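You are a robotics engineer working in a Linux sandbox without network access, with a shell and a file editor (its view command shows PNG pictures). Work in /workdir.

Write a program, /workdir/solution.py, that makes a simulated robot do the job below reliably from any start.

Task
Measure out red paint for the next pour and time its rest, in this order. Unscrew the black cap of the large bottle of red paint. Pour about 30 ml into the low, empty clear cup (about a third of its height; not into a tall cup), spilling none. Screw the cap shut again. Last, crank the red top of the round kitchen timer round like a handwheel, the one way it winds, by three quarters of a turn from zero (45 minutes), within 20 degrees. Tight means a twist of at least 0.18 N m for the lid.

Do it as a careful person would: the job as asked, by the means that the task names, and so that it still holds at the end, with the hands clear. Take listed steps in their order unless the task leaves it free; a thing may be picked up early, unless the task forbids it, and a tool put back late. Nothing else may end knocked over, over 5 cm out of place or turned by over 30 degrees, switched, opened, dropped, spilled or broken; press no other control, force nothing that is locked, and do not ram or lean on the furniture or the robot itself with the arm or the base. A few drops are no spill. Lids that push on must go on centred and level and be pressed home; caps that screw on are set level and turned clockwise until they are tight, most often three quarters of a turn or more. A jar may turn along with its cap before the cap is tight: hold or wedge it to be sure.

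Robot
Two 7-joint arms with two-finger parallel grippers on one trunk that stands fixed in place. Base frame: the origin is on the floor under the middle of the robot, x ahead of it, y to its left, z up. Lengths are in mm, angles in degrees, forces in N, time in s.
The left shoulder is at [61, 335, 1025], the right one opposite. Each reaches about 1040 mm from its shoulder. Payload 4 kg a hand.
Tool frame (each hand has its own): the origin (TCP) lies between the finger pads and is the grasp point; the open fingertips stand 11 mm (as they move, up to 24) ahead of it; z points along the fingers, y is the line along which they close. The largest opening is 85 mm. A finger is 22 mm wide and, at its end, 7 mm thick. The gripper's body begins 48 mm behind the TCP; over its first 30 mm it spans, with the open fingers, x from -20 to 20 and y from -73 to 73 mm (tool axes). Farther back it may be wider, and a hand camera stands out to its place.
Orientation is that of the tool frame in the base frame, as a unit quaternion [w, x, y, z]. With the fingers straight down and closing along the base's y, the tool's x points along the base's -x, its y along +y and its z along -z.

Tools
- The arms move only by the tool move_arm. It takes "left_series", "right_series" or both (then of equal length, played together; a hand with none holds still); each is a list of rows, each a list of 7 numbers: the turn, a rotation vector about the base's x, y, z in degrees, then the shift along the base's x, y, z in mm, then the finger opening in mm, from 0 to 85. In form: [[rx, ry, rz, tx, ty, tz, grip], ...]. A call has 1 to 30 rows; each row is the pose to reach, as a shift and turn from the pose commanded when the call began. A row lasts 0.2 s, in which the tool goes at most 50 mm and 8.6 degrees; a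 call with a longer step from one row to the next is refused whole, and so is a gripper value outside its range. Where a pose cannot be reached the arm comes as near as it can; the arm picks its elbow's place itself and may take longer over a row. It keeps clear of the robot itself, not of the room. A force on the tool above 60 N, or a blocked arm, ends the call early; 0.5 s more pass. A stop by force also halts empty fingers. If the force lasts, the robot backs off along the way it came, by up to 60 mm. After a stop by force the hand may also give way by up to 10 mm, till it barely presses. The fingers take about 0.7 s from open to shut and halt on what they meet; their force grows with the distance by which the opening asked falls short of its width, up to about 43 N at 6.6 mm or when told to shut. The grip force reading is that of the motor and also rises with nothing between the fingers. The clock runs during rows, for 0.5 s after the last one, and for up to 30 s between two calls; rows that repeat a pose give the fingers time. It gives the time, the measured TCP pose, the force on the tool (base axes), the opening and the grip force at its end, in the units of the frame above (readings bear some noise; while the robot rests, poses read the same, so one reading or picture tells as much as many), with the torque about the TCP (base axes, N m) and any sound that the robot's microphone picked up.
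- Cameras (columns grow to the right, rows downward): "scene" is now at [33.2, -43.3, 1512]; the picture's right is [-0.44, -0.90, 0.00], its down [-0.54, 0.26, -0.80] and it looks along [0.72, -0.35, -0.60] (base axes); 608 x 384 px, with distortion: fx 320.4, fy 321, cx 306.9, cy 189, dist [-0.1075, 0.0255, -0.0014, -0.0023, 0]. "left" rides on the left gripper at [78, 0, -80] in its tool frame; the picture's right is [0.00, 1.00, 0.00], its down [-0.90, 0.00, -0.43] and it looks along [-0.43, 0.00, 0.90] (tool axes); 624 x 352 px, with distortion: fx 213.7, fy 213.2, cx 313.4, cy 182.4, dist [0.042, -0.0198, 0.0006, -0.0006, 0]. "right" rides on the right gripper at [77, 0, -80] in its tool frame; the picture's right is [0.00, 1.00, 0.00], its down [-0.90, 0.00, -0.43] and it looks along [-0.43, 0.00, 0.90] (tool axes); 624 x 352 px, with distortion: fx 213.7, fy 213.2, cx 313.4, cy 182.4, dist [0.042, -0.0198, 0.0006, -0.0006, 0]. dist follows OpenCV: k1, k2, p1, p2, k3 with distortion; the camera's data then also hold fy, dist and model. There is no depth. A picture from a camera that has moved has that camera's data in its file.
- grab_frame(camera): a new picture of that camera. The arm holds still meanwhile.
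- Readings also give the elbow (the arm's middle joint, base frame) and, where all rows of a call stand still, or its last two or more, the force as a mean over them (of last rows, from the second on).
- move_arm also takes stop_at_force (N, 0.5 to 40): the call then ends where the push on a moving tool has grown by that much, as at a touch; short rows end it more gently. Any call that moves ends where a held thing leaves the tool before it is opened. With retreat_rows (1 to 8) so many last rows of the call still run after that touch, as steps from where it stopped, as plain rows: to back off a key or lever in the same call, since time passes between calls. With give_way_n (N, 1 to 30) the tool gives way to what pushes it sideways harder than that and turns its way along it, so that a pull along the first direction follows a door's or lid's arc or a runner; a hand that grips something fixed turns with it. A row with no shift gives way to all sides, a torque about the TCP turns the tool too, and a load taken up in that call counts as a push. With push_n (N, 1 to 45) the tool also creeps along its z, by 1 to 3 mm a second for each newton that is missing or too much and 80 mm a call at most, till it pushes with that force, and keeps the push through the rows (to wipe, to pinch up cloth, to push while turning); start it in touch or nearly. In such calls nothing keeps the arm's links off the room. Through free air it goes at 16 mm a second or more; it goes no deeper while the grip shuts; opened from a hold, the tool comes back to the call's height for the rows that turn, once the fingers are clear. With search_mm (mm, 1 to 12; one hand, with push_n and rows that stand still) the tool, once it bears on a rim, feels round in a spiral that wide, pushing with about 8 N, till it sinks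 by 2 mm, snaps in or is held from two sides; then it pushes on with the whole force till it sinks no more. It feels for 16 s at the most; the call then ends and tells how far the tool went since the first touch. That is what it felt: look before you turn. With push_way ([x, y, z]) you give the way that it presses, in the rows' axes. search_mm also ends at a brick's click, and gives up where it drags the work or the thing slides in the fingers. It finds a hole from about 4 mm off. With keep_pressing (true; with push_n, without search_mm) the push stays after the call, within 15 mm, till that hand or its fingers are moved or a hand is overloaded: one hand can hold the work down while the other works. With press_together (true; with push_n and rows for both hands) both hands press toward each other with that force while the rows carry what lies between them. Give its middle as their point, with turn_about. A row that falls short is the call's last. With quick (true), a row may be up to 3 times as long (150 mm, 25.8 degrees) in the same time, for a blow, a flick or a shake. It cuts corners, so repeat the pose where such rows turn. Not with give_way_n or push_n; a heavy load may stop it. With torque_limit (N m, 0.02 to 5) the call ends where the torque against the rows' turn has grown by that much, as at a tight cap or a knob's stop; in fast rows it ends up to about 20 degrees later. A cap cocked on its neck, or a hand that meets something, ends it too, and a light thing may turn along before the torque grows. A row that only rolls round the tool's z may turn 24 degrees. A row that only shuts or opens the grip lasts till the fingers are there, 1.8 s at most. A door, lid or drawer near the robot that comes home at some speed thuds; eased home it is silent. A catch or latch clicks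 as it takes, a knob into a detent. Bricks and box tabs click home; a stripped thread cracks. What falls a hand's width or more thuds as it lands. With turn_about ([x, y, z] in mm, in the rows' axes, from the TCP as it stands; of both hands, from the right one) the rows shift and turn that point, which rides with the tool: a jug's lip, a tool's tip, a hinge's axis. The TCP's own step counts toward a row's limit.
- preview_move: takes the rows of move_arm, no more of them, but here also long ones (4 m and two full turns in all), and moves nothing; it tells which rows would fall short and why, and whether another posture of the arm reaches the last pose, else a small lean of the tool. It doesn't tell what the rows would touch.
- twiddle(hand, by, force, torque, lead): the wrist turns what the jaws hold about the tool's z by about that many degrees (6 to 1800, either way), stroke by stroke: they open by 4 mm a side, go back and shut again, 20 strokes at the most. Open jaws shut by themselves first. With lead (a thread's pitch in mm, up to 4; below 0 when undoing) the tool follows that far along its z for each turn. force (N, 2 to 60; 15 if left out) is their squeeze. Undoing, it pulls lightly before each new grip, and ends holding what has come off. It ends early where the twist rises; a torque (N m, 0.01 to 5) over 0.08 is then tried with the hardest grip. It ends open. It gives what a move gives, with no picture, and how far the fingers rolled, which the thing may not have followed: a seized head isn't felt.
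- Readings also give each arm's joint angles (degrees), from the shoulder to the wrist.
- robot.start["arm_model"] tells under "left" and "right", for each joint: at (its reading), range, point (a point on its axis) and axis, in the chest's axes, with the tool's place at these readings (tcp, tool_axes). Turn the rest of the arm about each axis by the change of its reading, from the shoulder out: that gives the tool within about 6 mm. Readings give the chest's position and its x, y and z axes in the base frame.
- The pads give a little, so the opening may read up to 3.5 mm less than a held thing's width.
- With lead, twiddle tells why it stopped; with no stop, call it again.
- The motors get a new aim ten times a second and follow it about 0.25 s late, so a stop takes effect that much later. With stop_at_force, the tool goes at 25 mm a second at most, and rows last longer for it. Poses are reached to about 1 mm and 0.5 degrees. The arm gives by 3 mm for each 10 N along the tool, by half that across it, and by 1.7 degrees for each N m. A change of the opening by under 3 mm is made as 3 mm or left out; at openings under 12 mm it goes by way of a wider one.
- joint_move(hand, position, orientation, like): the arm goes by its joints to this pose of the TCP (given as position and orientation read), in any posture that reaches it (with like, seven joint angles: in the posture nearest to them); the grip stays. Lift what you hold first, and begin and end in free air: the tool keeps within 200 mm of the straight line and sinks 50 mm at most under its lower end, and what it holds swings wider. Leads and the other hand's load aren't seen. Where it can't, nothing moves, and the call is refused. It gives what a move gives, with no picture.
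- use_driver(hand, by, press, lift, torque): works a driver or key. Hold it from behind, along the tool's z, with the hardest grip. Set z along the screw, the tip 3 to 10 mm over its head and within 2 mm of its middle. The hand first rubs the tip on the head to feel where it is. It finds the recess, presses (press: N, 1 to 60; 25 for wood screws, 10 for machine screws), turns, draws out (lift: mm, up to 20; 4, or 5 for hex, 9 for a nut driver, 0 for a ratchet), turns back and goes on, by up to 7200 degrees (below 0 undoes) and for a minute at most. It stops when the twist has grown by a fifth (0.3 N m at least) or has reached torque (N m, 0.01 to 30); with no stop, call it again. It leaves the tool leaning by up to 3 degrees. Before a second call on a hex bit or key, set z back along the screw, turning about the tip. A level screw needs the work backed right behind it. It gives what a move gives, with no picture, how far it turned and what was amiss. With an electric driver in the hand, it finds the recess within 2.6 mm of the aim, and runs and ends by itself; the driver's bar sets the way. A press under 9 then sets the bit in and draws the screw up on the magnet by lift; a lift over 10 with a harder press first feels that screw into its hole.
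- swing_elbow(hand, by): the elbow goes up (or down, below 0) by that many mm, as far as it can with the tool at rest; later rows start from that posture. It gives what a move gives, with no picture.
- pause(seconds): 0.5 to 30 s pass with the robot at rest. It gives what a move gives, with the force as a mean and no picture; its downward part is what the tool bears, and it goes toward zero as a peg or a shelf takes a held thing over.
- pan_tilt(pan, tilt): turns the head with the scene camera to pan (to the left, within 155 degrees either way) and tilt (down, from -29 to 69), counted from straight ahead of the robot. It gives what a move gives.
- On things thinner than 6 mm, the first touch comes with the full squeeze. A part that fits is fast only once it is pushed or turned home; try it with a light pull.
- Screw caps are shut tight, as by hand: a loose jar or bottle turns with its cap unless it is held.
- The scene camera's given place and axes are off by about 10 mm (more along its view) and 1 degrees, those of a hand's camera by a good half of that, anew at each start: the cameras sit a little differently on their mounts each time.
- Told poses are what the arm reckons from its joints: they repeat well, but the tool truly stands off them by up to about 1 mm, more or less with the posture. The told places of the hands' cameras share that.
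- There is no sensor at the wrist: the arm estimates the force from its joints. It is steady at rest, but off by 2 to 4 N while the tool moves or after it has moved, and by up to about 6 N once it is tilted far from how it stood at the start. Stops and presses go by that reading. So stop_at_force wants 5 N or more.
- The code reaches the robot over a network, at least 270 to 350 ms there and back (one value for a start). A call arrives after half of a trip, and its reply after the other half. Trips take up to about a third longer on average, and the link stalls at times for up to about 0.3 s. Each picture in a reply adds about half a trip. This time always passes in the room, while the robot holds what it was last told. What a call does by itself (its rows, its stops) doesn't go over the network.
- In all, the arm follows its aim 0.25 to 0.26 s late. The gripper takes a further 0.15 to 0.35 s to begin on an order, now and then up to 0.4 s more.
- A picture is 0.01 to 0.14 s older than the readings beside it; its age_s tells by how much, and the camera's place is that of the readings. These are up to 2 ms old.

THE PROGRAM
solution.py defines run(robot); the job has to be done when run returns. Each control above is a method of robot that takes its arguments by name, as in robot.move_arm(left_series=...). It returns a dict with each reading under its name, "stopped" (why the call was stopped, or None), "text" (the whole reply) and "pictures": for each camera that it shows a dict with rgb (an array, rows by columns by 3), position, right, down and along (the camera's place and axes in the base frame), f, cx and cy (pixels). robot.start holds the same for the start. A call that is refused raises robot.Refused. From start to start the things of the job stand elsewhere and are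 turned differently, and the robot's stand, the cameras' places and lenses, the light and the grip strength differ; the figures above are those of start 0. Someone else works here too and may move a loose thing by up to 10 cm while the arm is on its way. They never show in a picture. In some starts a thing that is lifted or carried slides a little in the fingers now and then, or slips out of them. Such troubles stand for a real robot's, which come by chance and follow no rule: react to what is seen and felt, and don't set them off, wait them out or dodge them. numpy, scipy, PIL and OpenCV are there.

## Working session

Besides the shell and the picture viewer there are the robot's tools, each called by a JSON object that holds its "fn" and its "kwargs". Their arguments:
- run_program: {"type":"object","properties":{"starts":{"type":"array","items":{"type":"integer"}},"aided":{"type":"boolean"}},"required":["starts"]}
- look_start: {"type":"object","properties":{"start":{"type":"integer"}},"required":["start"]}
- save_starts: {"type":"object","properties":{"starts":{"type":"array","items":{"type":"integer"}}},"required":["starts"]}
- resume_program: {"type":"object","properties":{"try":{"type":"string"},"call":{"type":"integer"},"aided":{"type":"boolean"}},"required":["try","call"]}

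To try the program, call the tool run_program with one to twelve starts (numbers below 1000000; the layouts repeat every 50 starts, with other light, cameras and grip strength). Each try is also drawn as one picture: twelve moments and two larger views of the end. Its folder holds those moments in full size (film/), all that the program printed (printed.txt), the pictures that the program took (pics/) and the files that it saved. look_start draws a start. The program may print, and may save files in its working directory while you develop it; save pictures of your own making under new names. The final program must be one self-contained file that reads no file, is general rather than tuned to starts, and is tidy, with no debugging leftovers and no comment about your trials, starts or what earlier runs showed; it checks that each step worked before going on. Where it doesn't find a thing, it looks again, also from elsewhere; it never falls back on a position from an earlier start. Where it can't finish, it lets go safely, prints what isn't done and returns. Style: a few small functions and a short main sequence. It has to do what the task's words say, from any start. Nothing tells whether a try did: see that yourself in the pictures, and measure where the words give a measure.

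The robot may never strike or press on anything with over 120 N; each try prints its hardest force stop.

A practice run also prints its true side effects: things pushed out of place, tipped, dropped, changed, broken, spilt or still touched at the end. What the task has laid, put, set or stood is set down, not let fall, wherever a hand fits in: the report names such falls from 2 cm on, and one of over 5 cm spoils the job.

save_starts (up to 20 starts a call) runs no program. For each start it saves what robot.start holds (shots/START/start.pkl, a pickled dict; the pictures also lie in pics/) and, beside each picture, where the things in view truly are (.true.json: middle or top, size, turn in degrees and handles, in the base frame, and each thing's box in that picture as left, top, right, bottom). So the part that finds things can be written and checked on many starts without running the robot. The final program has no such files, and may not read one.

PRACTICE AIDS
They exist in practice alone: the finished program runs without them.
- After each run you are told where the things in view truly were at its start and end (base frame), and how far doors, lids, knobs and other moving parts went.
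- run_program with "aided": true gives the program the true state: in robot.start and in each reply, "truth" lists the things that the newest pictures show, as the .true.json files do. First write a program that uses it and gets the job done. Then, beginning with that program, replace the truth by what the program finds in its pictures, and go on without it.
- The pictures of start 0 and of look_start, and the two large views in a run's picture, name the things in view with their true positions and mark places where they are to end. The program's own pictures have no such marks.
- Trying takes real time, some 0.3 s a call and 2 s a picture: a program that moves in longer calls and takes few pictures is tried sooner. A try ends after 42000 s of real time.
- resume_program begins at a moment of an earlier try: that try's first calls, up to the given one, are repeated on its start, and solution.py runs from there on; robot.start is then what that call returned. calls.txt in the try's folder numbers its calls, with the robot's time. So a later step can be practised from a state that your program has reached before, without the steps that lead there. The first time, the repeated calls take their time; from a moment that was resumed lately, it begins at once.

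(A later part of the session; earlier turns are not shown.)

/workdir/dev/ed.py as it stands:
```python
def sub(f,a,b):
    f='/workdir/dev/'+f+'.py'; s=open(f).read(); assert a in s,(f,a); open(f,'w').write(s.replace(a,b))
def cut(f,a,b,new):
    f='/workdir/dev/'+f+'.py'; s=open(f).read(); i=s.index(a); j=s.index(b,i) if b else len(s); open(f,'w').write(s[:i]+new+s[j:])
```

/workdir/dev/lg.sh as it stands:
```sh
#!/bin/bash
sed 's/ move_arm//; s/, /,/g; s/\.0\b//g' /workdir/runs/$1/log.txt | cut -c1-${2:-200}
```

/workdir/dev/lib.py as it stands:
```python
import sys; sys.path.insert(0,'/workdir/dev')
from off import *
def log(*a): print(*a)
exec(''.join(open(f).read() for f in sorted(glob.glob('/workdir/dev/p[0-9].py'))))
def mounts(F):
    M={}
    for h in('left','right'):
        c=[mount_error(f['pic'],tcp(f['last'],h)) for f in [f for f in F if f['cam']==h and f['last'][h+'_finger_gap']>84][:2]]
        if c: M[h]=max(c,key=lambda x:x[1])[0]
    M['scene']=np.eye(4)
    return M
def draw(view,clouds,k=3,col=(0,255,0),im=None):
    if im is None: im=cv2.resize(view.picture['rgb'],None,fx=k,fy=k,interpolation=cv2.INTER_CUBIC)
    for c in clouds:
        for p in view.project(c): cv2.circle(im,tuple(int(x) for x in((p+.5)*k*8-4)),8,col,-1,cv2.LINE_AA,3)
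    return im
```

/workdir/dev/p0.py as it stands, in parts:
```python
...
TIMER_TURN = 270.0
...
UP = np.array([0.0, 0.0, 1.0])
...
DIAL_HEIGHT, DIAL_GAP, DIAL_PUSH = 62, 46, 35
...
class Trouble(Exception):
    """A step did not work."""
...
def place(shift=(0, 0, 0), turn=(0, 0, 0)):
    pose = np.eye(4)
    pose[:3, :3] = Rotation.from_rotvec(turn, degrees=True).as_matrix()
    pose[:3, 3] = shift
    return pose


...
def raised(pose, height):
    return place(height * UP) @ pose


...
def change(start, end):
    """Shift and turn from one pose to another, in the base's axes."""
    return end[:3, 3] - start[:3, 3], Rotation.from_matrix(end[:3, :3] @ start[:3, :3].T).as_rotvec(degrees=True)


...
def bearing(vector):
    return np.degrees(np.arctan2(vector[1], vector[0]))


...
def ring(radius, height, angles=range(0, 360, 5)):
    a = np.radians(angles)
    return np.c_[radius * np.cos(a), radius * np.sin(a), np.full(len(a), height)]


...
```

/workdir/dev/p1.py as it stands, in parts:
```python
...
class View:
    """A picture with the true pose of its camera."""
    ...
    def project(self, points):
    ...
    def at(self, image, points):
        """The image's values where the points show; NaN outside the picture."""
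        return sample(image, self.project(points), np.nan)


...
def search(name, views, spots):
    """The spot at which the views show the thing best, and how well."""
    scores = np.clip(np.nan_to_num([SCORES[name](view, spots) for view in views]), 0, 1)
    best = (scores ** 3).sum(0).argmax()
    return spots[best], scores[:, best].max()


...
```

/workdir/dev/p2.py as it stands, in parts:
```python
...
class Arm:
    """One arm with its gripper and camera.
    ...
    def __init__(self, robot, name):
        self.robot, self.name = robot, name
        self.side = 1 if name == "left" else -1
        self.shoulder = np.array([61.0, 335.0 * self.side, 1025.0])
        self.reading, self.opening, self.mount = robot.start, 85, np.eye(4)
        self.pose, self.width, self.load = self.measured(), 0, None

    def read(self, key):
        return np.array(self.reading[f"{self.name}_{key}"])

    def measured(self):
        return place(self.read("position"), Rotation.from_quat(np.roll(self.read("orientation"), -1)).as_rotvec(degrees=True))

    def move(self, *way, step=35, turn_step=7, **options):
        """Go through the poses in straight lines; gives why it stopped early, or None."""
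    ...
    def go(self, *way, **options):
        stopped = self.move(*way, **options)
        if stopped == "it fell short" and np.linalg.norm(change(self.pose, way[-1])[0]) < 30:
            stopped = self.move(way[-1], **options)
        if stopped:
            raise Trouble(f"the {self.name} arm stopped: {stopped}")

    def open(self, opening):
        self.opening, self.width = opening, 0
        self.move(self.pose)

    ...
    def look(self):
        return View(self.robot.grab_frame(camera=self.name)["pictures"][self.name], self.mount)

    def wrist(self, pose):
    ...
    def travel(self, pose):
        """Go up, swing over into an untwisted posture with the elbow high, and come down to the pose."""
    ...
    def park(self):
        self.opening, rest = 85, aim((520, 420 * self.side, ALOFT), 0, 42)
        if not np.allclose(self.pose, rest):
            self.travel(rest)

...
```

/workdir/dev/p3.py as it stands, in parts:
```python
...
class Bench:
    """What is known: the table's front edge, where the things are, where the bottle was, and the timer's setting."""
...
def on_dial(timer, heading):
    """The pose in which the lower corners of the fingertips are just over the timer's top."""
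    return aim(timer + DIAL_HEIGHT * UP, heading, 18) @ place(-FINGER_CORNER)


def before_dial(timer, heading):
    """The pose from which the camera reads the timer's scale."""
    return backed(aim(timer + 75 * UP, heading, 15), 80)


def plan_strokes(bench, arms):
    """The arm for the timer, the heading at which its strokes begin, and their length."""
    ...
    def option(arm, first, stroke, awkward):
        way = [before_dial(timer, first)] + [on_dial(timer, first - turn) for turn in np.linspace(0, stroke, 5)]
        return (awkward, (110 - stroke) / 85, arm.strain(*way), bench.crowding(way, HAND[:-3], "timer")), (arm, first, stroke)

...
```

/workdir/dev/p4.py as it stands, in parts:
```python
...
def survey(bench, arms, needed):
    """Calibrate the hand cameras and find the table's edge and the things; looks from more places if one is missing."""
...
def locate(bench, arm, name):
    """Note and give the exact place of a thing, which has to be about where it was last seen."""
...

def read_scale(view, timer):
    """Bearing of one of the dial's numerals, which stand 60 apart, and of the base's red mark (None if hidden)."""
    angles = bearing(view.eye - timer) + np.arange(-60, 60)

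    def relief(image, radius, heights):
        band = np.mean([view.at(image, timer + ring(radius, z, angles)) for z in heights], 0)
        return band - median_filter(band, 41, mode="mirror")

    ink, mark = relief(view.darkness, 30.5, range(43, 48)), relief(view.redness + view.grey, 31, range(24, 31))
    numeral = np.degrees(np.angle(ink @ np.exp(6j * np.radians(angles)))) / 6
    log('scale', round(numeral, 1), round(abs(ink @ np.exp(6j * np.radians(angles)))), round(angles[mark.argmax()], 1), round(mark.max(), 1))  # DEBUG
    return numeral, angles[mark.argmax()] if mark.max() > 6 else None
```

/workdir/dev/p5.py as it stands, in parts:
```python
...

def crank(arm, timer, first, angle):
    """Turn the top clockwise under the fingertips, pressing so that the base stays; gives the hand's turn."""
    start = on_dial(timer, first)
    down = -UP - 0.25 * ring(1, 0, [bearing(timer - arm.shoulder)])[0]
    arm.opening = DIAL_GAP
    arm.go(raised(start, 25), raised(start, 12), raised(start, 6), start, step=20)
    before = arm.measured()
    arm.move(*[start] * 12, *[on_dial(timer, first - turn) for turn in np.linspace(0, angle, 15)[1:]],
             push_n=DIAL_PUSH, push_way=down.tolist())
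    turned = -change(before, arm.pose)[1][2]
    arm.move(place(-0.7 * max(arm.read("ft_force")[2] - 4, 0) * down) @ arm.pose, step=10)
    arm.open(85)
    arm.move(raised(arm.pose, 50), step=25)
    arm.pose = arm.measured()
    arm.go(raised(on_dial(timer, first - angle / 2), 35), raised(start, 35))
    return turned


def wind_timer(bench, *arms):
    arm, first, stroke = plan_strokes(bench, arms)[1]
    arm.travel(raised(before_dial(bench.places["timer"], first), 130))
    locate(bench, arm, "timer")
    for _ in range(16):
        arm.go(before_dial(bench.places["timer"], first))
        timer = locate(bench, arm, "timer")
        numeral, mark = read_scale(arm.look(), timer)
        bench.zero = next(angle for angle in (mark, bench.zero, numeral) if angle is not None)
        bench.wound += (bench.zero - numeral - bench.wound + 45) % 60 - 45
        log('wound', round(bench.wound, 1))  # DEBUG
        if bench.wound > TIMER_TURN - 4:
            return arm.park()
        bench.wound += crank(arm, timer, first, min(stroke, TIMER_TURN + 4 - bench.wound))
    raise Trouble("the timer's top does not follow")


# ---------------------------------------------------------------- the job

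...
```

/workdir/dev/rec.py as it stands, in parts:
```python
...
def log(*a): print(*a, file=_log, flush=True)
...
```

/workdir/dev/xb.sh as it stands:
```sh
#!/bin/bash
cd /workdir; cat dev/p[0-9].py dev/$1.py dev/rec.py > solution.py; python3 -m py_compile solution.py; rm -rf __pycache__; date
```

```bash
cd /workdir; for d in 016_start1 016_start2 016_start6 017_start1 017_start2; do echo "== $d"; dev/lg.sh $d 200 | grep -v truth | head -24; grep -h "^S " runs/$d/log.txt | cut -c1-200; done; sed -n '/^def run/,/^import pickle/p' runs/017_start1/solution.py | tail -50
```

```text
== 016_start1
#1 t=1.9  left p=[480.4,400.3,1079.4] F=[-0.3,-0.1,1.8] T=[-0.13,0.03,-0.17] gap=85.2 J=[124,-50,76,83,50,105,142] 
#2 t=7 travel right p=[370,-66.3,1137] F=[-0.5,0.4,0.5] T=[0.04,-0.22,-0.21] gap=85.2 J=[53,13,16,76,-4,92,4] 
#3 t=12.7 travel joint_move right p=[741.7,-373.1,1019.9] F=[-0.6,1.2,0.3] T=[-0.29,-0.33,-0.39] gap=85.2 J=[-52,49,-58,86,-5,24,58] 
#4 t=14.4 travel right p=[741.7,-371.8,883.9] F=[-0.5,1.6,0.3] T=[-0.53,-0.23,-0.2] gap=85.2 J=[-52,63,-57,93,1,8,65] 
#6 t=16.7  right p=[787.3,-340.9,881.4] F=[-1.5,-0.5,0.9] T=[-0.39,-0.45,-0.29] gap=55.3 J=[-44,64,-54,85,0,10,62] 
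#7 t=18.1  right p=[787.4,-341,859.4] F=[0.4,1.3,0.6] T=[-0.28,-0.24,-0.19] gap=55.3 J=[-44,67,-54,86,1,8,64] 
S 35 55 tip [ 796.1 -335.2  841.2] F [0.4 1.3 0.6] gap 55.3 [796,-336,828] 0 -44 0 None 18.1
#8 t=21  right p=[785.9,-342,853.2] F=[2.2,3.6,40.2] T=[0,-0.52,-0.24] gap=58.5 J=[-46,70,-56,88,3,3,66] 
S pushed tip [ 795.6 -336.1  835.5] F [ 2.2  3.6 40.2] gap 58.5 [796,-336,828] -0 -44 0 None 21
#9 t=25.6  right p=[785.6,-330.4,848.3] F=[-0.1,-1.5,-2] T=[-0.41,-0.03,0.02] gap=61.2 J=[-2,61,-33,88,-67,-64,48] stops so far: 1 / stopped in row 14 (right hand): the arm was blocked; the commanded 
S turned -69.8 tip [ 795.2 -336.5  830.6] F [-0.1 -1.5 -2. ] gap 61.2 [799,-339,834] 66.8 -44 1 stopped in row 14 (right hand): the arm was blocked; the commanded pose is now the measured one 25.6
#10 t=28.1  right p=[802.7,-328.8,918.9] F=[-1,0.8,-0.7] T=[-0.28,0.03,-0.03] gap=61.2 J=[-3,56,-36,83,-74,-63,59] stops so far: 1
S up tip [ 812.4 -334.9  901.3] F [-1.   0.8 -0.7] gap 61.2 [816,-338,904] 66.7 -44 1 None 28.1
#11 t=31.5  right p=[799.7,-333.6,888.5] F=[-0.7,-0.6,-1.2] T=[0.06,-0.43,0.14] gap=61.2 J=[-26,76,-88,54,-98,-76,175] stops so far: 1
S 35 55 tip [ 796.1 -335.2  841.2] F [0.4 1.3 0.6] gap 55.3 [796.0, -336.0, 828.0] 0.0 -44.0 0 None 18.1
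S pushed tip [ 795.6 -336.1  835.5] F [ 2.2  3.6 40.2] gap 58.5 [796.0, -336.0, 828.0] -0.0 -44.0 0 None 21.0
S turned -69.8 tip [ 795.2 -336.5  830.6] F [-0.1 -1.5 -2. ] gap 61.2 [799.0, -339.0, 834.0] 66.8 -44.0 1 stopped in row 14 (right hand): the arm was blocked; the commanded pose is now the measured on
S up tip [ 812.4 -334.9  901.3] F [-1.   0.8 -0.7] gap 61.2 [816.0, -338.0, 904.0] 66.7 -44.0 1 None 28.1
== 016_start2
#1 t=2.1  left p=[479.7,400.2,1080.3] F=[-1.1,-0.6,2.4] T=[0.07,-0.22,-0.06] gap=85.1 J=[-41,21,-46,81,15,84,175] 
#2 t=7.6 travel right p=[439.2,-136.6,1128.3] F=[-1.1,0.1,-0.2] T=[0.02,-0.21,-0.1] gap=85.1 J=[23,15,-5,73,2,91,6] 
#3 t=11.7 travel joint_move right p=[826,-260.3,1020.1] F=[0.2,-1.1,-1] T=[0.07,-0.24,-0.11] gap=85.1 J=[-32,55,-51,67,-3,32,56] 
#4 t=13.4 travel right p=[825.3,-260.3,884.7] F=[1.1,-0.2,-0.1] T=[-0.11,-0.08,-0.03] gap=85.1 J=[-34,67,-53,73,0,19,64] 
#6 t=15.7  right p=[866.3,-223.5,880.5] F=[0.8,-0.4,0.5] T=[-0.09,0,-0.03] gap=55.2 J=[-26,70,-49,63,-1,22,61] 
#7 t=17.3  right p=[866.2,-223.1,859.2] F=[-0.3,-0.3,-1.4] T=[0.16,-0.15,-0.27] gap=55.2 J=[-26,72,-50,64,0,20,62] 
S 35 55 tip [ 873.8 -216.1  840.9] F [-0.3 -0.3 -1.4] gap 55.2 [874,-216,828] 0 172 0 None 17.3
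#8 t=20.7  right p=[864.6,-224.1,852.9] F=[-1.1,-0.7,0.1] T=[0.49,-0.15,-0.14] gap=58.3 J=[-28,74,-54,67,1,15,66] stops so far: 1 / stopped in row 10 (right hand): the arm was blocked; the commanded p
S pushed tip [ 873.3 -216.8  835.2] F [-1.1 -0.7  0.1] gap 58.3 [875,-216,828] 0.2 172 0 stopped in row 10 (right hand): the arm was blocked; the commanded pose is now the measured one 20.7
#9 t=25.4  right p=[862.4,-211.3,850.4] F=[-0.5,-0.1,1.1] T=[-0.22,-0.13,-0.4] gap=60.1 J=[14,66,-21,67,-75,-55,59] stops so far: 2 / stopped in row 14 (right hand): the arm was blocked; the commanded
S turned -69.9 tip [ 873.4 -217.   833.4] F [-0.5 -0.1  1.1] gap 60.1 [876,-218,828] 60.6 163 0 stopped in row 14 (right hand): the arm was blocked; the commanded pose is now the measured one 25.4
#10 t=26.9  right p=[868.4,-210.6,874] F=[0.2,0.2,-0.7] T=[-0.22,-0.17,-0.32] gap=54.8 J=[14,65,-22,66,-78,-55,63] stops so far: 2 / stopped in row 3 (right hand): the held thing left the tool; the co
S up tip [ 879.4 -216.3  857. ] F [ 0.2  0.2 -0.7] gap 54.8 [876,-219,828] 60.3 165 0 stopped in row 3 (right hand): the held thing left the tool; the commanded pose is now the measured one 26.9
#11 t=30.9  right p=[870.9,-217.3,881.9] F=[0.7,-0.5,-0.6] T=[0.07,-0.29,-0.09] gap=55.7 J=[-21,79,-84,56,-96,-53,175] stops so far: 2
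S 35 55 tip [ 873.8 -216.1  840.9] F [-0.3 -0.3 -1.4] gap 55.2 [874.0, -216.0, 828.0] 0.0 172.0 0 None 17.3
S pushed tip [ 873.3 -216.8  835.2] F [-1.1 -0.7  0.1] gap 58.3 [875.0, -216.0, 828.0] 0.2 172.0 0 stopped in row 10 (right hand): the arm was blocked; the commanded pose is now the measured one 20.7
S turned -69.9 tip [ 873.4 -217.   833.4] F [-0.5 -0.1  1.1] gap 60.1 [876.0, -218.0, 828.0] 60.6 163.0 0 stopped in row 14 (right hand): the arm was blocked; the commanded pose is now the measured on
S up tip [ 879.4 -216.3  857. ] F [ 0.2  0.2 -0.7] gap 54.8 [876.0, -219.0, 828.0] 60.3 165.0 0 stopped in row 3 (right hand): the held thing left the tool; the commanded pose is now the measured one 
== 016_start6
#1 t=2.3  left p=[480.2,399.5,1080.8] F=[1.1,-0.5,0.4] T=[0.03,0.12,0.07] gap=85.2 J=[-41,21,-46,81,15,84,175] 
#2 t=7.8 travel right p=[478,-259.2,1065.5] F=[0.2,1,0.8] T=[-0.04,-0.06,-0.11] gap=85.2 J=[-14,19,-33,83,10,81,17] 
#3 t=12.1 travel joint_move right p=[614.9,-310.5,1019.9] F=[-0.5,0.8,-0.2] T=[-0.28,-0.13,-0.27] gap=85.2 J=[-66,43,-71,109,-11,16,66] 
#4 t=13.8 travel right p=[614.6,-309.5,883] F=[0.4,-0.8,-0.2] T=[-0.14,-0.08,-0.05] gap=85.2 J=[-60,60,-62,117,-3,-2,73] 
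#6 t=16  right p=[656.8,-274.2,880.8] F=[-1.3,-0.7,0.4] T=[-0.22,-0.18,-0.17] gap=55.2 J=[-51,60,-59,111,-5,-3,70] 
#7 t=17.4  right p=[657,-274.3,859.4] F=[-1.4,0.8,0.9] T=[-0.35,-0.11,-0.05] gap=55.2 J=[-51,63,-59,111,-3,-5,71] 
S 35 55 tip [ 665.  -267.6  841.1] F [-1.4  0.8  0.9] gap 55.2 [665,-268,828] 0 -134 0 None 17.4
#8 t=20.3  right p=[656,-274.7,853.6] F=[1.2,1.6,40.3] T=[0.14,-0.21,-0.12] gap=58 J=[-52,66,-60,112,0,-8,72] 
S pushed tip [ 664.6 -267.9  835.7] F [ 1.2  1.6 40.3] gap 58 [665,-268,828] 0 -134 0 None 20.3
#9 t=24.5  right p=[654.3,-262.3,852] F=[0.9,-1.7,42.6] T=[-0.29,-0.41,0.17] gap=59.2 J=[-6,64,-54,111,-60,-89,40] 
S turned -70.2 tip [ 664.2 -267.8  834.3] F [ 0.9 -1.7 42.6] gap 59.2 [665,-268,828] 69.4 -134 0 None 24.5
#10 t=27  right p=[663.9,-262,890.9] F=[-2.5,-0.4,-1.9] T=[0,-0.28,0.19] gap=58.8 J=[-9,59,-59,108,-67,-85,49] 
S up tip [ 672.8 -267.2  872.6] F [-2.5 -0.4 -1.9] gap 58.8 [674,-268,866] 69.3 -134 0 None 27
#11 t=29.8  right p=[668.1,-262,885.1] F=[0.2,1,-0.9] T=[-0.27,-0.27,-0.01] gap=55.2 J=[-29,64,-79,86,-103,-70,149] stopped in row 10 (right hand): the held thing left the tool; the commanded pose is 
S 35 55 tip [ 665.  -267.6  841.1] F [-1.4  0.8  0.9] gap 55.2 [665.0, -268.0, 828.0] 0.0 -134.0 0 None 17.4
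S pushed tip [ 664.6 -267.9  835.7] F [ 1.2  1.6 40.3] gap 58.0 [665.0, -268.0, 828.0] 0.0 -134.0 0 None 20.3
S turned -70.2 tip [ 664.2 -267.8  834.3] F [ 0.9 -1.7 42.6] gap 59.2 [665.0, -268.0, 828.0] 69.4 -134.0 0 None 24.5
S up tip [ 672.8 -267.2  872.6] F [-2.5 -0.4 -1.9] gap 58.8 [674.0, -268.0, 866.0] 69.3 -134.0 0 None 27.0
== 017_start1
#1 t=1.9  left p=[480.1,400.2,1079.5] F=[-0.1,0,1.8] T=[-0.16,0.04,-0.17] gap=85.2 J=[124,-50,76,83,50,105,142] 
#2 t=7 travel right p=[370,-66.4,1137] F=[0.6,-0.5,0.2] T=[0.4,-0.14,-0.12] gap=85.2 J=[52,13,17,75,-4,92,4] 
#3 t=12.7 travel joint_move right p=[741.8,-372.9,1020.3] F=[-0.8,0,0.3] T=[-0.12,-0.43,-0.27] gap=85.2 J=[-52,49,-58,87,-5,23,58] 
#4 t=15.2 travel right p=[741.9,-373,884.5] F=[-0.3,1.1,1.1] T=[-0.4,-0.06,-0.19] gap=85.2 J=[-52,63,-57,93,1,9,65] 
#6 t=18.1  right p=[786.6,-341.3,881] F=[0.3,0.7,1.3] T=[-0.32,-0.18,-0.32] gap=46.4 J=[-44,64,-53,86,0,10,62] 
#7 t=19.6  right p=[787.4,-341.5,860.7] F=[0.1,0.5,2.7] T=[-0.32,-0.37,-0.06] gap=46.4 J=[-44,67,-54,86,1,8,64] 
S 35 46 tip [ 796.1 -335.7  842.4] F [0.1 0.5 2.7] gap 46.4 [796,-336,828] 0 -44 0 None 19.6
#8 t=23  right p=[785.8,-341.7,860] F=[-0.8,2.7,36.9] T=[-0.03,-0.41,-0.32] gap=45.6 J=[-46,69,-56,87,2,5,65] 
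S pushed tip [ 795.3 -335.8  842.2] F [-0.8  2.7 36.9] gap 45.6 [796,-336,828] 0.2 -44 0 None 23
#9 t=26.7  right p=[786.7,-329,860.1] F=[-0.6,2.2,38.2] T=[-1.31,-0.4,0.08] gap=46.1 J=[0,59,-30,86,-71,-62,52] 
S turned -69.7 tip [ 796.  -335.6  842.4] F [-0.6  2.2 38.2] gap 46.1 [796,-336,828] 68.2 -44 0 None 26.7
#10 t=28.2  right p=[787.1,-329,861] F=[0.7,1.9,13.6] T=[-0.69,-0.1,-0.1] gap=44.9 J=[-1,58,-31,86,-73,-60,55] 
S eased tip [ 795.8 -335.2  842.9] F [ 0.7  1.9 13.6] gap 44.9 [796,-336,828] 68.1 -44 0 None 28.2
#11 t=30.2 grip right p=[787.6,-329.2,860.7] F=[0.2,-0.6,0.4] T=[-0.28,-0.1,0.12] gap=70.7 J=[-1,58,-30,86,-73,-60,54] 
S opened tip [ 796.4 -335.5  842.6] F [ 0.2 -0.6  0.4] gap 70.7 [796,-336,828] 67.9 -44 0 None 30.2
#12 t=32.2  right p=[797,-329.9,898.9] F=[-0.3,0,0.3] T=[-0.38,-0.12,-0.01] gap=70.7 J=[-2,55,-32,82,-79,-59,62] 
S up tip [ 805.5 -336.   880.6] F [-0.3  0.   0.3] gap 70.7 [796,-336,828] 67.7 -44 0 None 32.2
#13 t=35.8  right p=[798.7,-333.4,885.1] F=[1,-0.4,1.3] T=[-0.18,0.08,-0.01] gap=45.6 J=[-25,78,-92,54,-94,-79,176] 
S 35 46 tip [ 796.1 -335.7  842.4] F [0.1 0.5 2.7] gap 46.4 [796.0, -336.0, 828.0] 0.0 -44.0 0 None 19.6
S pushed tip [ 795.3 -335.8  842.2] F [-0.8  2.7 36.9] gap 45.6 [796.0, -336.0, 828.0] 0.2 -44.0 0 None 23.0
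S turned -69.7 tip [ 796.  -335.6  842.4] F [-0.6  2.2 38.2] gap 46.1 [796.0, -336.0, 828.0] 68.2 -44.0 0 None 26.7
S eased tip [ 795.8 -335.2  842.9] F [ 0.7  1.9 13.6] gap 44.9 [796.0, -336.0, 828.0] 68.1 -44.0 0 None 28.2
S opened tip [ 796.4 -335.5  842.6] F [ 0.2 -0.6  0.4] gap 70.7 [796.0, -336.0, 828.0] 67.9 -44.0 0 None 30.2
S up tip [ 805.5 -336.   880.6] F [-0.3  0.   0.3] gap 70.7 [796.0, -336.0, 828.0] 67.7 -44.0 0 None 32.2
== 017_start2
#1 t=2.1  left p=[479.7,400.8,1080.2] F=[-1.4,-0.7,2.1] T=[0.09,-0.29,-0.05] gap=85.1 J=[-41,21,-46,81,15,84,176] 
#2 t=7.6 travel right p=[439.6,-136.1,1128.2] F=[-1,0,-0.8] T=[0.06,-0.21,-0.08] gap=85.1 J=[23,16,-5,73,2,91,6] 
#3 t=11.7 travel joint_move right p=[826,-260.4,1020.1] F=[0.4,-0.8,-0.6] T=[0.09,-0.32,0.06] gap=85.1 J=[-32,55,-51,66,-4,32,56] 
#4 t=13.6 travel right p=[825,-260.3,883.8] F=[1.8,-0.6,-0.7] T=[0.13,-0.01,0.05] gap=85.1 J=[-34,67,-53,74,-1,18,65] 
#6 t=15.8  right p=[865.5,-222.9,880.8] F=[0.7,-0.5,0.1] T=[0.09,-0.1,-0.01] gap=46.4 J=[-26,69,-49,64,-1,21,62] 
#7 t=17.4  right p=[866.2,-222.9,860.6] F=[-0.4,0,0.8] T=[0.1,-0.14,-0.27] gap=46.4 J=[-26,72,-50,64,-1,19,63] 
S 35 46 tip [ 874.  -215.9  842.4] F [-0.4  0.   0.8] gap 46.4 [874,-216,828] 0 172 0 None 17.4
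#8 t=21.3  right p=[865.8,-224.2,858.3] F=[4,1.5,33] T=[1.04,0.1,-0.2] gap=51.7 J=[-28,74,-53,66,0,16,66] 
S pushed tip [ 874.3 -216.7  840.6] F [ 4.   1.5 33. ] gap 51.7 [873,-216,828] -0 171 1 None 21.3
#9 t=25.4  right p=[863.1,-210.7,860.6] F=[0.2,-1,4.2] T=[-0.28,0.04,-0.24] gap=42.9 J=[19,63,-9,66,-88,-46,63] stops so far: 1 / stopped in row 14 (right hand): the arm was blocked; the commanded pos
S turned -69.1 tip [ 873.5 -216.   843.1] F [ 0.2 -1.   4.2] gap 42.9 [875,-216,828] 67.8 171 0 stopped in row 14 (right hand): the arm was blocked; the commanded pose is now the measured one 25.4
#10 t=26.5  right p=[864.4,-210.8,864.1] F=[0.5,-0.3,0.3] T=[-0.11,0.07,-0.05] gap=46 J=[19,63,-9,66,-89,-46,64] stops so far: 1 / stopped in row 1 (right hand): the held thing left the tool; the comm
S eased tip [ 874.8 -216.   846.6] F [ 0.5 -0.3  0.3] gap 46 [876,-216,828] 67.6 171 0 stopped in row 1 (right hand): the held thing left the tool; the commanded pose is now the measured one 26.5
#11 t=28.1 grip right p=[864.5,-210.6,864.2] F=[0.8,-0.3,0.1] T=[-0.12,0.07,-0.06] gap=70 J=[19,63,-9,66,-89,-46,64] stops so far: 1
S opened tip [ 874.9 -215.8  846.7] F [ 0.8 -0.3  0.1] gap 70 [876,-216,828] 67.4 171 0 None 28.1
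#12 t=30.2  right p=[877.5,-209.9,914.1] F=[0,0.6,-0.6] T=[-0.18,-0.13,-0.33] gap=70 J=[17,60,-12,62,-94,-48,74] stops so far: 1
S up tip [ 887.9 -215.1  896.6] F [ 0.   0.6 -0.6] gap 70 [876,-216,828] 67.2 171 0 None 30.2
#13 t=33.8  right p=[874,-216.4,888.2] F=[1,-1,-0.4] T=[0.11,-0.05,0.15] gap=46 J=[-20,80,-88,55,-94,-55,175] stops so far: 1
S 35 46 tip [ 874.  -215.9  842.4] F [-0.4  0.   0.8] gap 46.4 [874.0, -216.0, 828.0] 0.0 172.0 0 None 17.4
S pushed tip [ 874.3 -216.7  840.6] F [ 4.   1.5 33. ] gap 51.7 [873.0, -216.0, 828.0] -0.0 171.0 1 None 21.3
S turned -69.1 tip [ 873.5 -216.   843.1] F [ 0.2 -1.   4.2] gap 42.9 [875.0, -216.0, 828.0] 67.8 171.0 0 stopped in row 14 (right hand): the arm was blocked; the commanded pose is now the measured on
S eased tip [ 874.8 -216.   846.6] F [ 0.5 -0.3  0.3] gap 46.0 [876.0, -216.0, 828.0] 67.6 171.0 0 stopped in row 1 (right hand): the held thing left the tool; the commanded pose is now the measured o
S opened tip [ 874.9 -215.8  846.7] F [ 0.8 -0.3  0.1] gap 70.0 [876.0, -216.0, 828.0] 67.4 171.0 0 None 28.1
S up tip [ 887.9 -215.1  896.6] F [ 0.   0.6 -0.6] gap 70.0 [876.0, -216.0, 828.0] 67.2 171.0 0 None 30.2
    held = take_bottle(bench, holder)
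    home, work = holder.pose, plan_work(bench, holder, turner)[1]
    held = set_down(holder, work, held, True)
    held, off = unscrew(holder, turner, held)
    held = pour(bench, holder, turner, held)
    held = set_down(holder, work, held, False)
    screw_on(holder, turner, held, off)
    set_down(holder, home, held, True)
    release(holder)
    wind_timer(bench, arms)
def run(robot):
    bench, arms = Bench(), (Arm(robot, "left"), Arm(robot, "right"))
    T = {t['name']: t for t in robot.start['truth']}
    c = np.array([*T['dial']['centre'][:2], TABLE])
    bench.edge = (0, 640); bench.places = {'timer': c, 'cup': np.array([0, 0, 0.])}
    arm = arms[1]
    arms[0].go(place(np.array([480, 400, 1080]) - arms[0].pose[:3, 3]) @ arms[0].pose)
    first, pitch0 = plan_strokes(bench, arm)[1]
    dial = c + DIAL_HEIGHT * UP
    arm.travel(backed(aim(dial, first, 35), 80))
    arm.look()
    def tr(n): return ([t for t in arm.reading['truth'] if t['name'] == n] + [{}])[0]
    def st(w): log('S', w, 'tip', apply(arm.measured(), [-9, 0, 19]).round(1), 'F', arm.read('ft_force'), 'gap', arm.read('finger_gap'), tr('dial')['centre'], tr('dial')['now'], tr('kitchen timer').get('yaw'), tr('kitchen timer').get('tilt'), arm.reading['stopped'], arm.reading['time'])
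    for pitch, opening in ((35, 46), (pitch0, 46), (pitch0, 50), (35, 50), (50, 36)):
        c = tr('dial')['centre'] if arm.reading['time'] > 30 else c
        dial = np.array([c[0], c[1], TABLE + 58])
        arm.opening = opening
        at = lambda h: aim(dial, h, pitch) @ place((9, 0, -19))
        way = -UP - 0.25 * ring(1, 0, [bearing(dial - arm.shoulder)])[0]
        arm.go(raised(at(first), 25), step=15)
        arm.go(raised(at(first), 3), step=8)
        st(f'{pitch} {opening}')
        arm.move(*[arm.pose] * 10, push_n=35, push_way=way.tolist())
        st('pushed')
        arm.pose = raised(at(first), 3)
        before = arm.measured()
        arm.move(*[raised(at(first - a), 3) for a in range(5, 71, 5)], push_n=35, push_way=way.tolist())
        st('turned %.1f' % change(before, arm.measured())[1][2])
        arm.move(place(-25 * way) @ arm.pose, step=10)
        st('eased')
        arm.grip(70)
        st('opened')
        arm.move(place(-50 * way) @ arm.pose, step=10)
        arm.pose = arm.measured()
        st('up')


import pickle as _pickle, time as _time, traceback as _tb
def run(robot):
    _run(_Rec(robot))
```

```bash
cd /workdir; for d in 013_start1 014_start1 015_start1 015_start2 015_start6; do echo "== $d"; dev/lg.sh $d 190 | sed -n '/wind_timer/,$p' | sed 's/large p[^;]*;//; s/clean p[^;]*;//; s/lid [^;]*;\?//; s/stops so far: //' | head -22; done
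```

```text
== 013_start1
== 014_start1
#140 t=351.6 wind_timer>travel right p=[536.4,-425.2,1018.7] F=[0.3,1.2,1.2] gap=84.8 J=[-79,15,-67,127,-14,0,33] 
#141 t=356.8 wind_timer>travel joint_move right p=[749.2,-339.2,1020.1] F=[0.4,1.1,0.4] gap=84.8 J=[0,48,15,41,-22,81,45] 
#142 t=358.6 wind_timer>travel right p=[787.1,-342.4,885.9] F=[-1.5,-0.7,2] gap=84.8 J=[-1,58,13,44,-22,68,47] 
locate timer [ 795. -335.  780.] 1 [ 796.8 -335.9  780. ] 1
#144 t=360.8 wind_timer right p=[797,-335.3,837.6] F=[1.2,0.8,0.2] gap=84.8 J=[0,62,12,45,-23,64,47] 
#145 t=363.1 wind_timer>grip right p=[796.8,-335.8,837.9] F=[1,1.1,0.2] gap=61.5 J=[0,62,12,45,-23,64,47] 
#146 t=368.7 wind_timer right p=[803.6,-337,837.1] F=[4.5,-2.6,20.2] gap=61.5 J=[15,64,36,45,-25,63,-28] 
#146   truth dial [803,-337,828] y t 51.9; kitchen [803,-337,797] y-62 t0 
turned 69.76039080030223
#147 t=370.8 wind_timer>grip right p=[804.3,-337.2,837.2] F=[0.8,-1.6,-0.6] gap=85.2 J=[15,64,36,45,-25,63,-28] 
#147   truth dial [804,-337,828] y t 51.7; kitchen [804,-337,797] y-62 t0 
#148 t=374.2 wind_timer right p=[780,-341.7,865.9] F=[0.1,-0.2,-0.1] gap=85.2 J=[-1,58,11,47,-19,66,46] 
#148   truth dial [804,-337,828] y t 51.3
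== 015_start1
== 015_start2
== 015_start6
```

```bash
cd /workdir; for d in 014_start1 015_start1 015_start2 015_start6; do echo "== $d"; dev/lg.sh $d 190 | tail -32 | sed 's/large p[^;]*;//; s/clean p[^;]*;//; s/lid [^;]*;\?//; s/stops so far: //' | grep -E "^S |truth|turned" | head -22; done; sed -n '/^def run/,/^import pickle/p' runs/015_start1/solution.py | tail -36 | head -30
```

```text
== 014_start1
#125   truth  
#126   truth  
#127   truth  
#128   truth  
#146   truth dial [803,-337,828] y t 51.9; kitchen [803,-337,797] y-62 t0 
turned 69.76039080030223
#147   truth dial [804,-337,828] y t 51.7; kitchen [804,-337,797] y-62 t0 
#148   truth dial [804,-337,828] y t 51.3
== 015_start1
#16   truth dial [795,-335,828] y t 67.1
#17   truth dial [796,-335,828] y t 67.1; kitchen [796,-335,797] y-48 t0 
#18   truth dial [797,-335,828] y t 67.2; kitchen [797,-335,797] y-48 t0 
#19   truth dial [799,-335,828] y t 83.5; kitchen [799,-335,797] y-52 t0 
#20   truth dial [800,-335,828] y t 130.7; kitchen [800,-335,797] y-54 t0 
#21   truth dial [794,-335,829] y t 130.9; kitchen [794,-335,799] y-55 t1 
#22   truth dial [794,-335,828] y t 130.5; kitchen [794,-335,797] y-56 t0 
#23   truth dial [794,-335,828] y t 130.4
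#24   truth dial [794,-335,828] y t 130
#25   truth dial [794,-334,828] y t 129.8; kitchen [794,-334,797] y-56 t0 
#27   truth dial [795,-334,828] y t 129.8; kitchen [795,-334,797] y-56 t0 
#28   truth dial [796,-334,828] y t 140.1; kitchen [796,-334,797] y-65 t0 
#29   truth dial [796,-335,828] y t 159.9; kitchen [796,-335,797] y-95 t0 
#30   truth dial [794,-334,828] y t 159.9; kitchen [794,-334,797] y-95 t0 
#31   truth dial [794,-334,828] y t 159.6; kitchen [794,-334,797] y-96 t0 
#32   truth dial [794,-334,828] y t 159.5
== 015_start2
#16   truth dial [875,-222,828] y t 0.1
#17   truth dial [876,-222,828] y t 0.1
#18   truth dial [879,-222,828] y t 0.3
#19   truth dial [880,-221,828] y t 17.9
#20   truth dial [880,-220,828] y t 50.4
#21   truth dial [874,-221,834] y t 50.4
#22   truth dial [873,-221,828] y t 50.1
#23   truth dial [873,-221,828] y t 49.9
#24   truth dial [873,-221,828] y t 49.5
#26   truth dial [874,-221,828] y t 49.5
#27   truth dial [875,-221,828] y t 49.6
#28   truth dial [877,-221,828] y t 62.4
#29   truth dial [877,-220,828] y t 87.3
#30   truth dial [873,-221,828] y t 87.3
#31   truth dial [873,-222,828] y t 87
#32   truth dial [873,-222,828] y t 86.9
== 015_start6
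#17   truth dial [665,-268,828] y t 1.3; kitchen [665,-268,797] y159 t0 
#18   truth dial [666,-268,828] y t 1.3; kitchen [666,-268,797] y159 t0 
#19   truth dial [668,-267,828] y t 18.3; kitchen [668,-267,797] y156 t0 
#20   truth dial [671,-269,828] y t 55.6; kitchen [671,-269,797] y144 t0 
#21   truth dial [664,-270,828] y t 55.5; kitchen [663,-270,798] y143 t1 
#22   truth dial [664,-269,828] y t 55.3; kitchen [664,-269,797] y143 t0 
#23   truth dial [664,-269,828] y t 55.2
#24   truth dial [664,-269,828] y t 54.8
#25   truth dial [664,-269,828] y t 54.9; kitchen [664,-269,797] y142 t0 
#26   truth dial [666,-269,828] y t 55; kitchen [666,-269,797] y143 t0 
#27   truth dial [666,-269,828] y t 55.1
#28   truth dial [668,-269,828] y t 65.4; kitchen [668,-269,797] y133 t0 
#29   truth dial [668,-272,828] y t 86.7; kitchen [668,-272,797] y104 t0 
#30   truth dial [664,-270,828] y t 86.7; kitchen [664,-270,797] y104 t0 
#31   truth dial [665,-270,828] y t 86.4; kitchen [665,-270,797] y104 t0 
#32   truth dial [665,-270,828] y t 86.3
def run(robot):
    import pickle
    bench, arms = Bench(), (Arm(robot, "left"), Arm(robot, "right"))
    T = {t['name']: t for t in robot.start['truth']}
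    c = np.array([*T['dial']['centre'][:2], TABLE])
    bench.edge = (0, 640); bench.places = {'timer': c, 'cup': np.array([0, 0, 0.])}
    arm = arms[1]
    arms[0].go(place(np.array([480, 400, 1080]) - arms[0].pose[:3, 3]) @ arms[0].pose)
    first, pitch = plan_strokes(bench, arm)[1]
    log(first, pitch)
    dial = c + DIAL_HEIGHT * UP
    arm.travel(backed(aim(dial, first, pitch), 50))
    arm.look()
    for push in (35, 25, 15):
        c = np.array([t for t in arm.reading['truth'] if t['name'] == 'dial'][0]['centre']); dial = np.array([c[0], c[1], TABLE + DIAL_HEIGHT])
        start = aim(dial, first, pitch)
        arm.go(backed(start, 20), start, step=15)
        arm.grip(0)
        def raw(*way, **k):
            poses = [p for a, b in zip((arm.pose, *way), way) for p in between(a, b, k.get('step', 6), k.get('turn_step', 5))]
            arm.reading = robot.move_arm(right_series=[np.r_[(*change(arm.pose, p)[::-1], arm.opening)].tolist() for p in poses]); arm.pose = poses[-1]
        depth = 10
        raw(raised(start, -depth))
        depth *= push / arm.read('ft_force')[2]
        raw(raised(start, -depth))
        raw(raised(aim(dial, first - 20, pitch), -depth))
        end = aim(dial, first - 70, pitch)
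        raw(raised(end, -depth))
        raw(end)
        arm.grip(85)
```

```bash
cd /workdir; python3 - <<'E'
exec(open('dev/lib.py').read())
S=pickle.load(open('dev/scales.pkl','rb'))
ims=[]
for s in S[::13][:6]:
    v=View(s['pic'],s['M']); c=v.project(s['p']+[0,0,35]).astype(int)
    im=s['pic']['rgb'][max(c[1]-60,0):c[1]+60,c[0]-60:c[0]+60]
    im=cv2.copyMakeBorder(im,0,120-im.shape[0],0,0,cv2.BORDER_CONSTANT)
    ims.append(cv2.resize(im,None,fx=3.5,fy=3.5,interpolation=cv2.INTER_CUBIC))
cv2.imwrite('/tmp/a.png',np.vstack([np.hstack(ims[:3]),np.hstack(ims[3:])])[:,:,::-1])
E
cat dev/off.py
```

```text
import pickle,glob,numpy as np,cv2,sys
from scipy.spatial.transform import Rotation
np.set_printoptions(precision=2,suppress=True,linewidth=170)
def frames(d):
    out=[]
    with open(d+'/frames.pkl','rb') as f:
        while True:
            try: x=pickle.load(f)
            except EOFError: break
            x['pic']['rgb']=cv2.imdecode(x['pic']['rgb'],1); x['T']={t['name']:t for t in (x['truth'] or []) if not(t['name']=='lid' and t['size'][0]<30)}; out.append(x)
    return out
def tcp(r,h):
    T=np.eye(4); w,x,y,z=r[h+'_orientation']; T[:3,:3]=Rotation.from_quat([x,y,z,w]).as_matrix(); T[:3,3]=r[h+'_position']; return T
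def grid(ims,cols,name='/tmp/a.png'):
    h=max(i.shape[0] for i in ims); w=max(i.shape[1] for i in ims); m=np.zeros((h*((len(ims)+cols-1)//cols),w*cols,3),np.uint8)
    for k,i in enumerate(ims): m[h*(k//cols):h*(k//cols)+i.shape[0],w*(k%cols):w*(k%cols)+i.shape[1]]=i if i.ndim==3 else i[...,None]
    cv2.imwrite(name,m[:,:,::-1])
```

View /tmp/a.png

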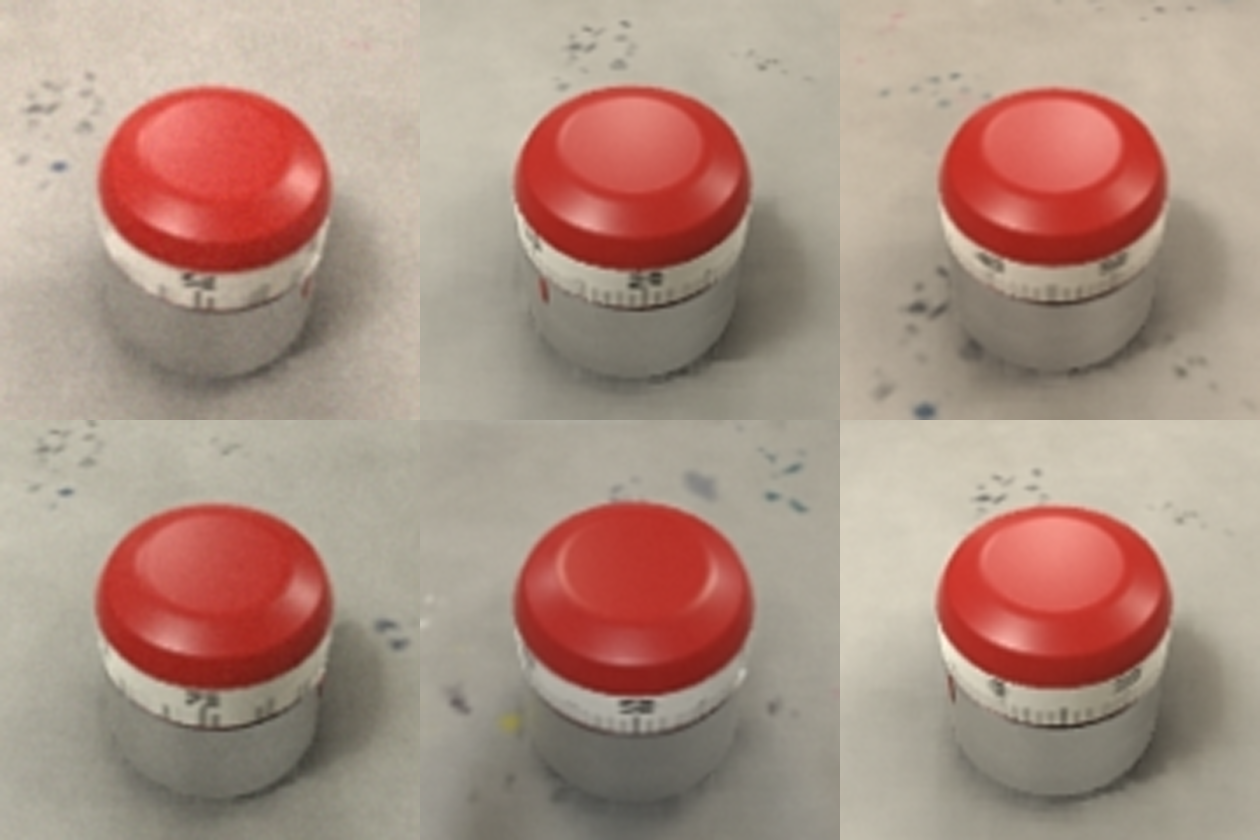

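```bash
cd /workdir; python3 - <<'E'
import re,glob,pickle,numpy as np
for d in sorted(glob.glob('runs/01[89]*')+glob.glob('runs/02[01]*')):
    L=open(d+'/log.txt').read().split('\n')
    out=[]
    on=False
    for i,l in enumerate(L):
        if 'wind_timer' in l: on=True
        m=re.search(r'kitchen \[(-?\d+), (-?\d+), \d+\] y(-?[\d.]+) t([\d.]+)',l)
        if m and on: out.append([float(x) for x in m.groups()])
    if out:
        o=np.array(out); gaps=[re.search(r'gap=([\d.]+)',l).group(1) for l in L if 'wind_timer>crank move_arm' in l][1::5]
        h=[l.split()[4] for l in L if 'wind_timer>crank move_arm' in l][:1]
        print(d[5:],h,o[0,:3],'end',o[-1,:3]-o[0,:3],'maxtilt',o[:,3].max(),gaps)
L=pickle.load(open('dev/lay.pkl','rb'))
print(sorted(int(min(np.hypot(P['timer'][0]-61,P['timer'][1]-s*335) for s in(1,-1))) for e,P in L))
print([(i,int(min(np.hypot(P['timer'][0]-61,P['timer'][1]-s*335) for s in(1,-1))),int(P['timer'][1])) for i,(e,P) in enumerate(L)])
E
```

```text
018_start3 ['right'] [ 780. -439.  -13.] end [ 3. -1. -3.] maxtilt 0.0 ['48.8', '42.9', '85.1', '46.1']
018_start4 ['right'] [ 853. -211.  -80.] end [13. -1. -9.] maxtilt 0.0 ['40.5', '41.1', '85.2', '46.4']
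018_start5 ['right'] [ 802. -258.  -97.] end [  4.   1. -13.] maxtilt 0.0 ['46.0', '44.0', '85.2', '46.0']
020_start1 ['right'] [ 797. -337.  -45.] end [ 1.  0. -1.] maxtilt 1.0 ['45.2', '43.5', '43.2', '54.1', '46.8']
020_start2 ['right'] [ 881. -213.  166.] end [11.  0. -5.] maxtilt 0.0 ['40.0', '45.5', '45.1', '42.9', '37.6']
020_start6 ['left'] [ 668. -271. -136.] end [ 4. -4. -3.] maxtilt 0.0 ['55.6', '42.4', '42.4', '42.0', '41.6']
020_start7 ['right'] [ 813. -353.    9.] end [ 1. -1.  0.] maxtilt 0.0 ['44.1', '42.9', '42.9', '43.2', '41.7']
021_start0 ['right'] [ 700. -503.   20.] end [2. 0. 0.] maxtilt 2.0 ['46.8', '46.8', '47.1', '48.9', '46.5']
021_start10 ['left'] [ 816. -119. -167.] end [  5.   7. -11.] maxtilt 3.0 ['56.3', '43.6', '42.8', '43.9', '46.1']
021_start12 ['right'] [ 824. -157.  -23.] end [ 6. -1. -1.] maxtilt 0.0 ['46.0', '42.4', '43.2', '42.8', '43.6']
021_start5 ['right'] [ 820. -247. -112.] end [ 1. -1.  0.] maxtilt 0.0 ['44.8', '46.0', '46.0', '46.0', '46.0']
021_start6 ['left'] [ 666. -268. -134.] end [ 0. -1.  0.] maxtilt 0.0 ['46.4', '42.4', '46.4', '46.0', '46.0']
021_start9 ['right'] [ 681. -505.  108.] end [ 2. -3. -1.] maxtilt 0.0 ['47.6', '43.3', '54.5', '47.2', '46.8']
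[607, 624, 636, 641, 641, 642, 653, 655, 655, 660, 671, 695, 699, 717, 726, 726, 735, 744, 751, 780, 783, 799, 800, 818, 821, 821, 829, 840, 846, 859]
[(0, 660, -502), (1, 735, -336), (2, 821, -216), (3, 726, -439), (4, 799, -211), (5, 744, -258), (6, 607, -268), (7, 751, -353), (8, 726, -389), (9, 642, -504), (10, 780, -117), (11, 800, 50), (12, 783, -157), (13, 859, -23), (14, 655, -106), (15, 655, -407), (16, 829, -232), (17, 846, -174), (18, 699, 26), (19, 821, -308), (20, 624, -417), (21, 818, -320), (22, 840, -164), (23, 717, -370), (24, 636, -354), (25, 641, -228), (26, 641, -269), (27, 695, -437), (28, 671, -463), (29, 653, -442)]
```

```bash
cd /workdir; python3 - <<'E'
import sys; sys.path.insert(0,'dev')
from ed import *
cut('p4','def read_scale',None,'''def read_scale(bench, arm, looks):
    """Bearing of one of the dial's numerals, which stand 60 apart, and of the base's red mark (None if hidden)."""
    ink, mark, angles = [], [], []
    for pose in looks:
        arm.go(pose)
        timer = locate(bench, arm, "timer")
        view = arm.view
        near = bearing(view.eye - timer) + np.arange(-60, 60)
        for relief, image, heights in (ink, view.darkness, range(43, 48)), (mark, view.redness + view.grey, range(24, 31)):
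            band = np.mean([view.at(image, timer + ring(30.7, z, near)) for z in heights], 0)
            relief.extend(band - median_filter(band, 41, mode="mirror"))
        angles.extend(near)
    numeral = np.degrees(np.angle(ink @ np.exp(6j * np.radians(angles)))) / 6
    log('scale', round(numeral, 1), round(abs(ink @ np.exp(6j * np.radians(angles)))), round(angles[np.argmax(mark)], 1), round(max(mark), 1))  # DEBUG
    return numeral, angles[np.argmax(mark)] if max(mark) > 6 else None


''')
sub('p2','''        return View(self.robot.grab_frame(camera=self.name)["pictures"][self.name], self.mount)
''','''        self.view = View(self.robot.grab_frame(camera=self.name)["pictures"][self.name], self.mount)
        return self.view
''')
sub('p2','''        self.reading, self.opening, self.mount = robot.start, 85, np.eye(4)
''','''        self.reading, self.opening, self.mount, self.view = robot.start, 85, np.eye(4), None
''')
sub('p3','''        way = [before_dial(timer, first)] + [on_dial(timer, first - turn) for turn in np.linspace(0, stroke, 5)]
''','''        way = [pose(timer, first - turn) for turn in np.linspace(0, stroke, 5) for pose in (on_dial, before_dial)]
''')
cut('p5','def crank','# ---------------------------------------------------------------- the job','''def crank(arm, timer, first, angle):
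    """Turn the top clockwise under the fingertips, pressing so that the base stays; gives the hand's turn."""
    start = on_dial(timer, first)
    down = -UP - 0.25 * ring(1, 0, [bearing(timer - arm.shoulder)])[0]
    arm.opening = DIAL_GAP
    arm.go(raised(start, 25), raised(start, 12), raised(start, 6), start, step=20)
    before = arm.measured()
    arm.move(*[start] * 12, *[on_dial(timer, first - turn) for turn in np.linspace(0, angle, 19)[1:]],
             push_n=DIAL_PUSH, push_way=down.tolist())
    turned = -change(before, arm.pose)[1][2]
    arm.move(place(-0.7 * max(arm.read("ft_force")[2] - 4, 0) * down) @ arm.pose, step=10)
    arm.open(85)
    arm.move(raised(arm.pose, 50), step=25)
    arm.pose = arm.measured()
    return turned


def wind_timer(bench, *arms):
    arm, first, stroke = plan_strokes(bench, arms)[1]
    log('strokes', arm.name, first, stroke)  # DEBUG
    arm.travel(raised(before_dial(bench.places["timer"], first - stroke / 2), 130))
    locate(bench, arm, "timer")
    for _ in range(16):
        numeral, mark = read_scale(bench, arm, [before_dial(bench.places["timer"], first - turn) for turn in (stroke, stroke / 2, 0)])
        bench.zero = next(angle for angle in (mark, bench.zero, numeral) if angle is not None)
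        bench.wound += (bench.zero - numeral - bench.wound + 45) % 60 - 45
        log('wound', round(bench.wound, 1))  # DEBUG
        if bench.wound > TIMER_TURN - 2:
            return arm.park()
        bench.wound += crank(arm, bench.places["timer"], first, min(stroke, TIMER_TURN + 8 - bench.wound))
    raise Trouble("the timer's top does not follow")


''')
open('dev/x2.py','w').write('''DIAL_GAP = 32
def run(robot):
    bench, arms = Bench(), (Arm(robot, "left"), Arm(robot, "right"))
    for arm in arms:
        arm.move(place(np.array([480, 400 * arm.side, 1080]) - arm.pose[:3, 3]) @ arm.pose)
    survey(bench, arms, ['timer', 'bottle', 'cup'])
    wind_timer(bench, *arms)
''')
open('dev/tsum.py','w').write('''import re,sys,numpy as np
for d in sys.argv[1:]:
    L=open(d+'/log.txt').read().split('\\n'); print('==',d,[l for l in L if l.startswith('strokes')])
    k=None;dial=None;mt=0;c=[]
    for l in L:
        m=re.search(r'kitchen \\[(-?\\d+), (-?\\d+), \\d+\\] y(-?[\\d.]+) t([\\d.]+)',l)
        if m: k=[float(x) for x in m.groups()]; mt=max(mt,k[3])
        m=re.search(r'dial \\[[^]]*\\] y t (-?[\\d.]+)',l)
        if m: dial=float(m.group(1))
        if 'crank move_arm' in l: c.append(l)
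        if l.startswith('scale'): sc=l
        if l.startswith(('TROUBLE','REFUSED')): print(l[:150])
        if l.startswith('wound'):
            x=re.sub(r'T=\\[[^]]*\\] ','',c[1][c[1].index('F='):]).replace(', ',',') if len(c)>1 else ''
            x=re.sub(r'stops so far: \\d+( / stopped in)?','',x)[:78]
            print(f'{l:12} true {dial} {k and k[:3]} tilt {mt} | {sc} | {x}'); mt=0;c=[]
''')
E
dev/xb.sh x2
```

```text
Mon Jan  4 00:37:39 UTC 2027
```

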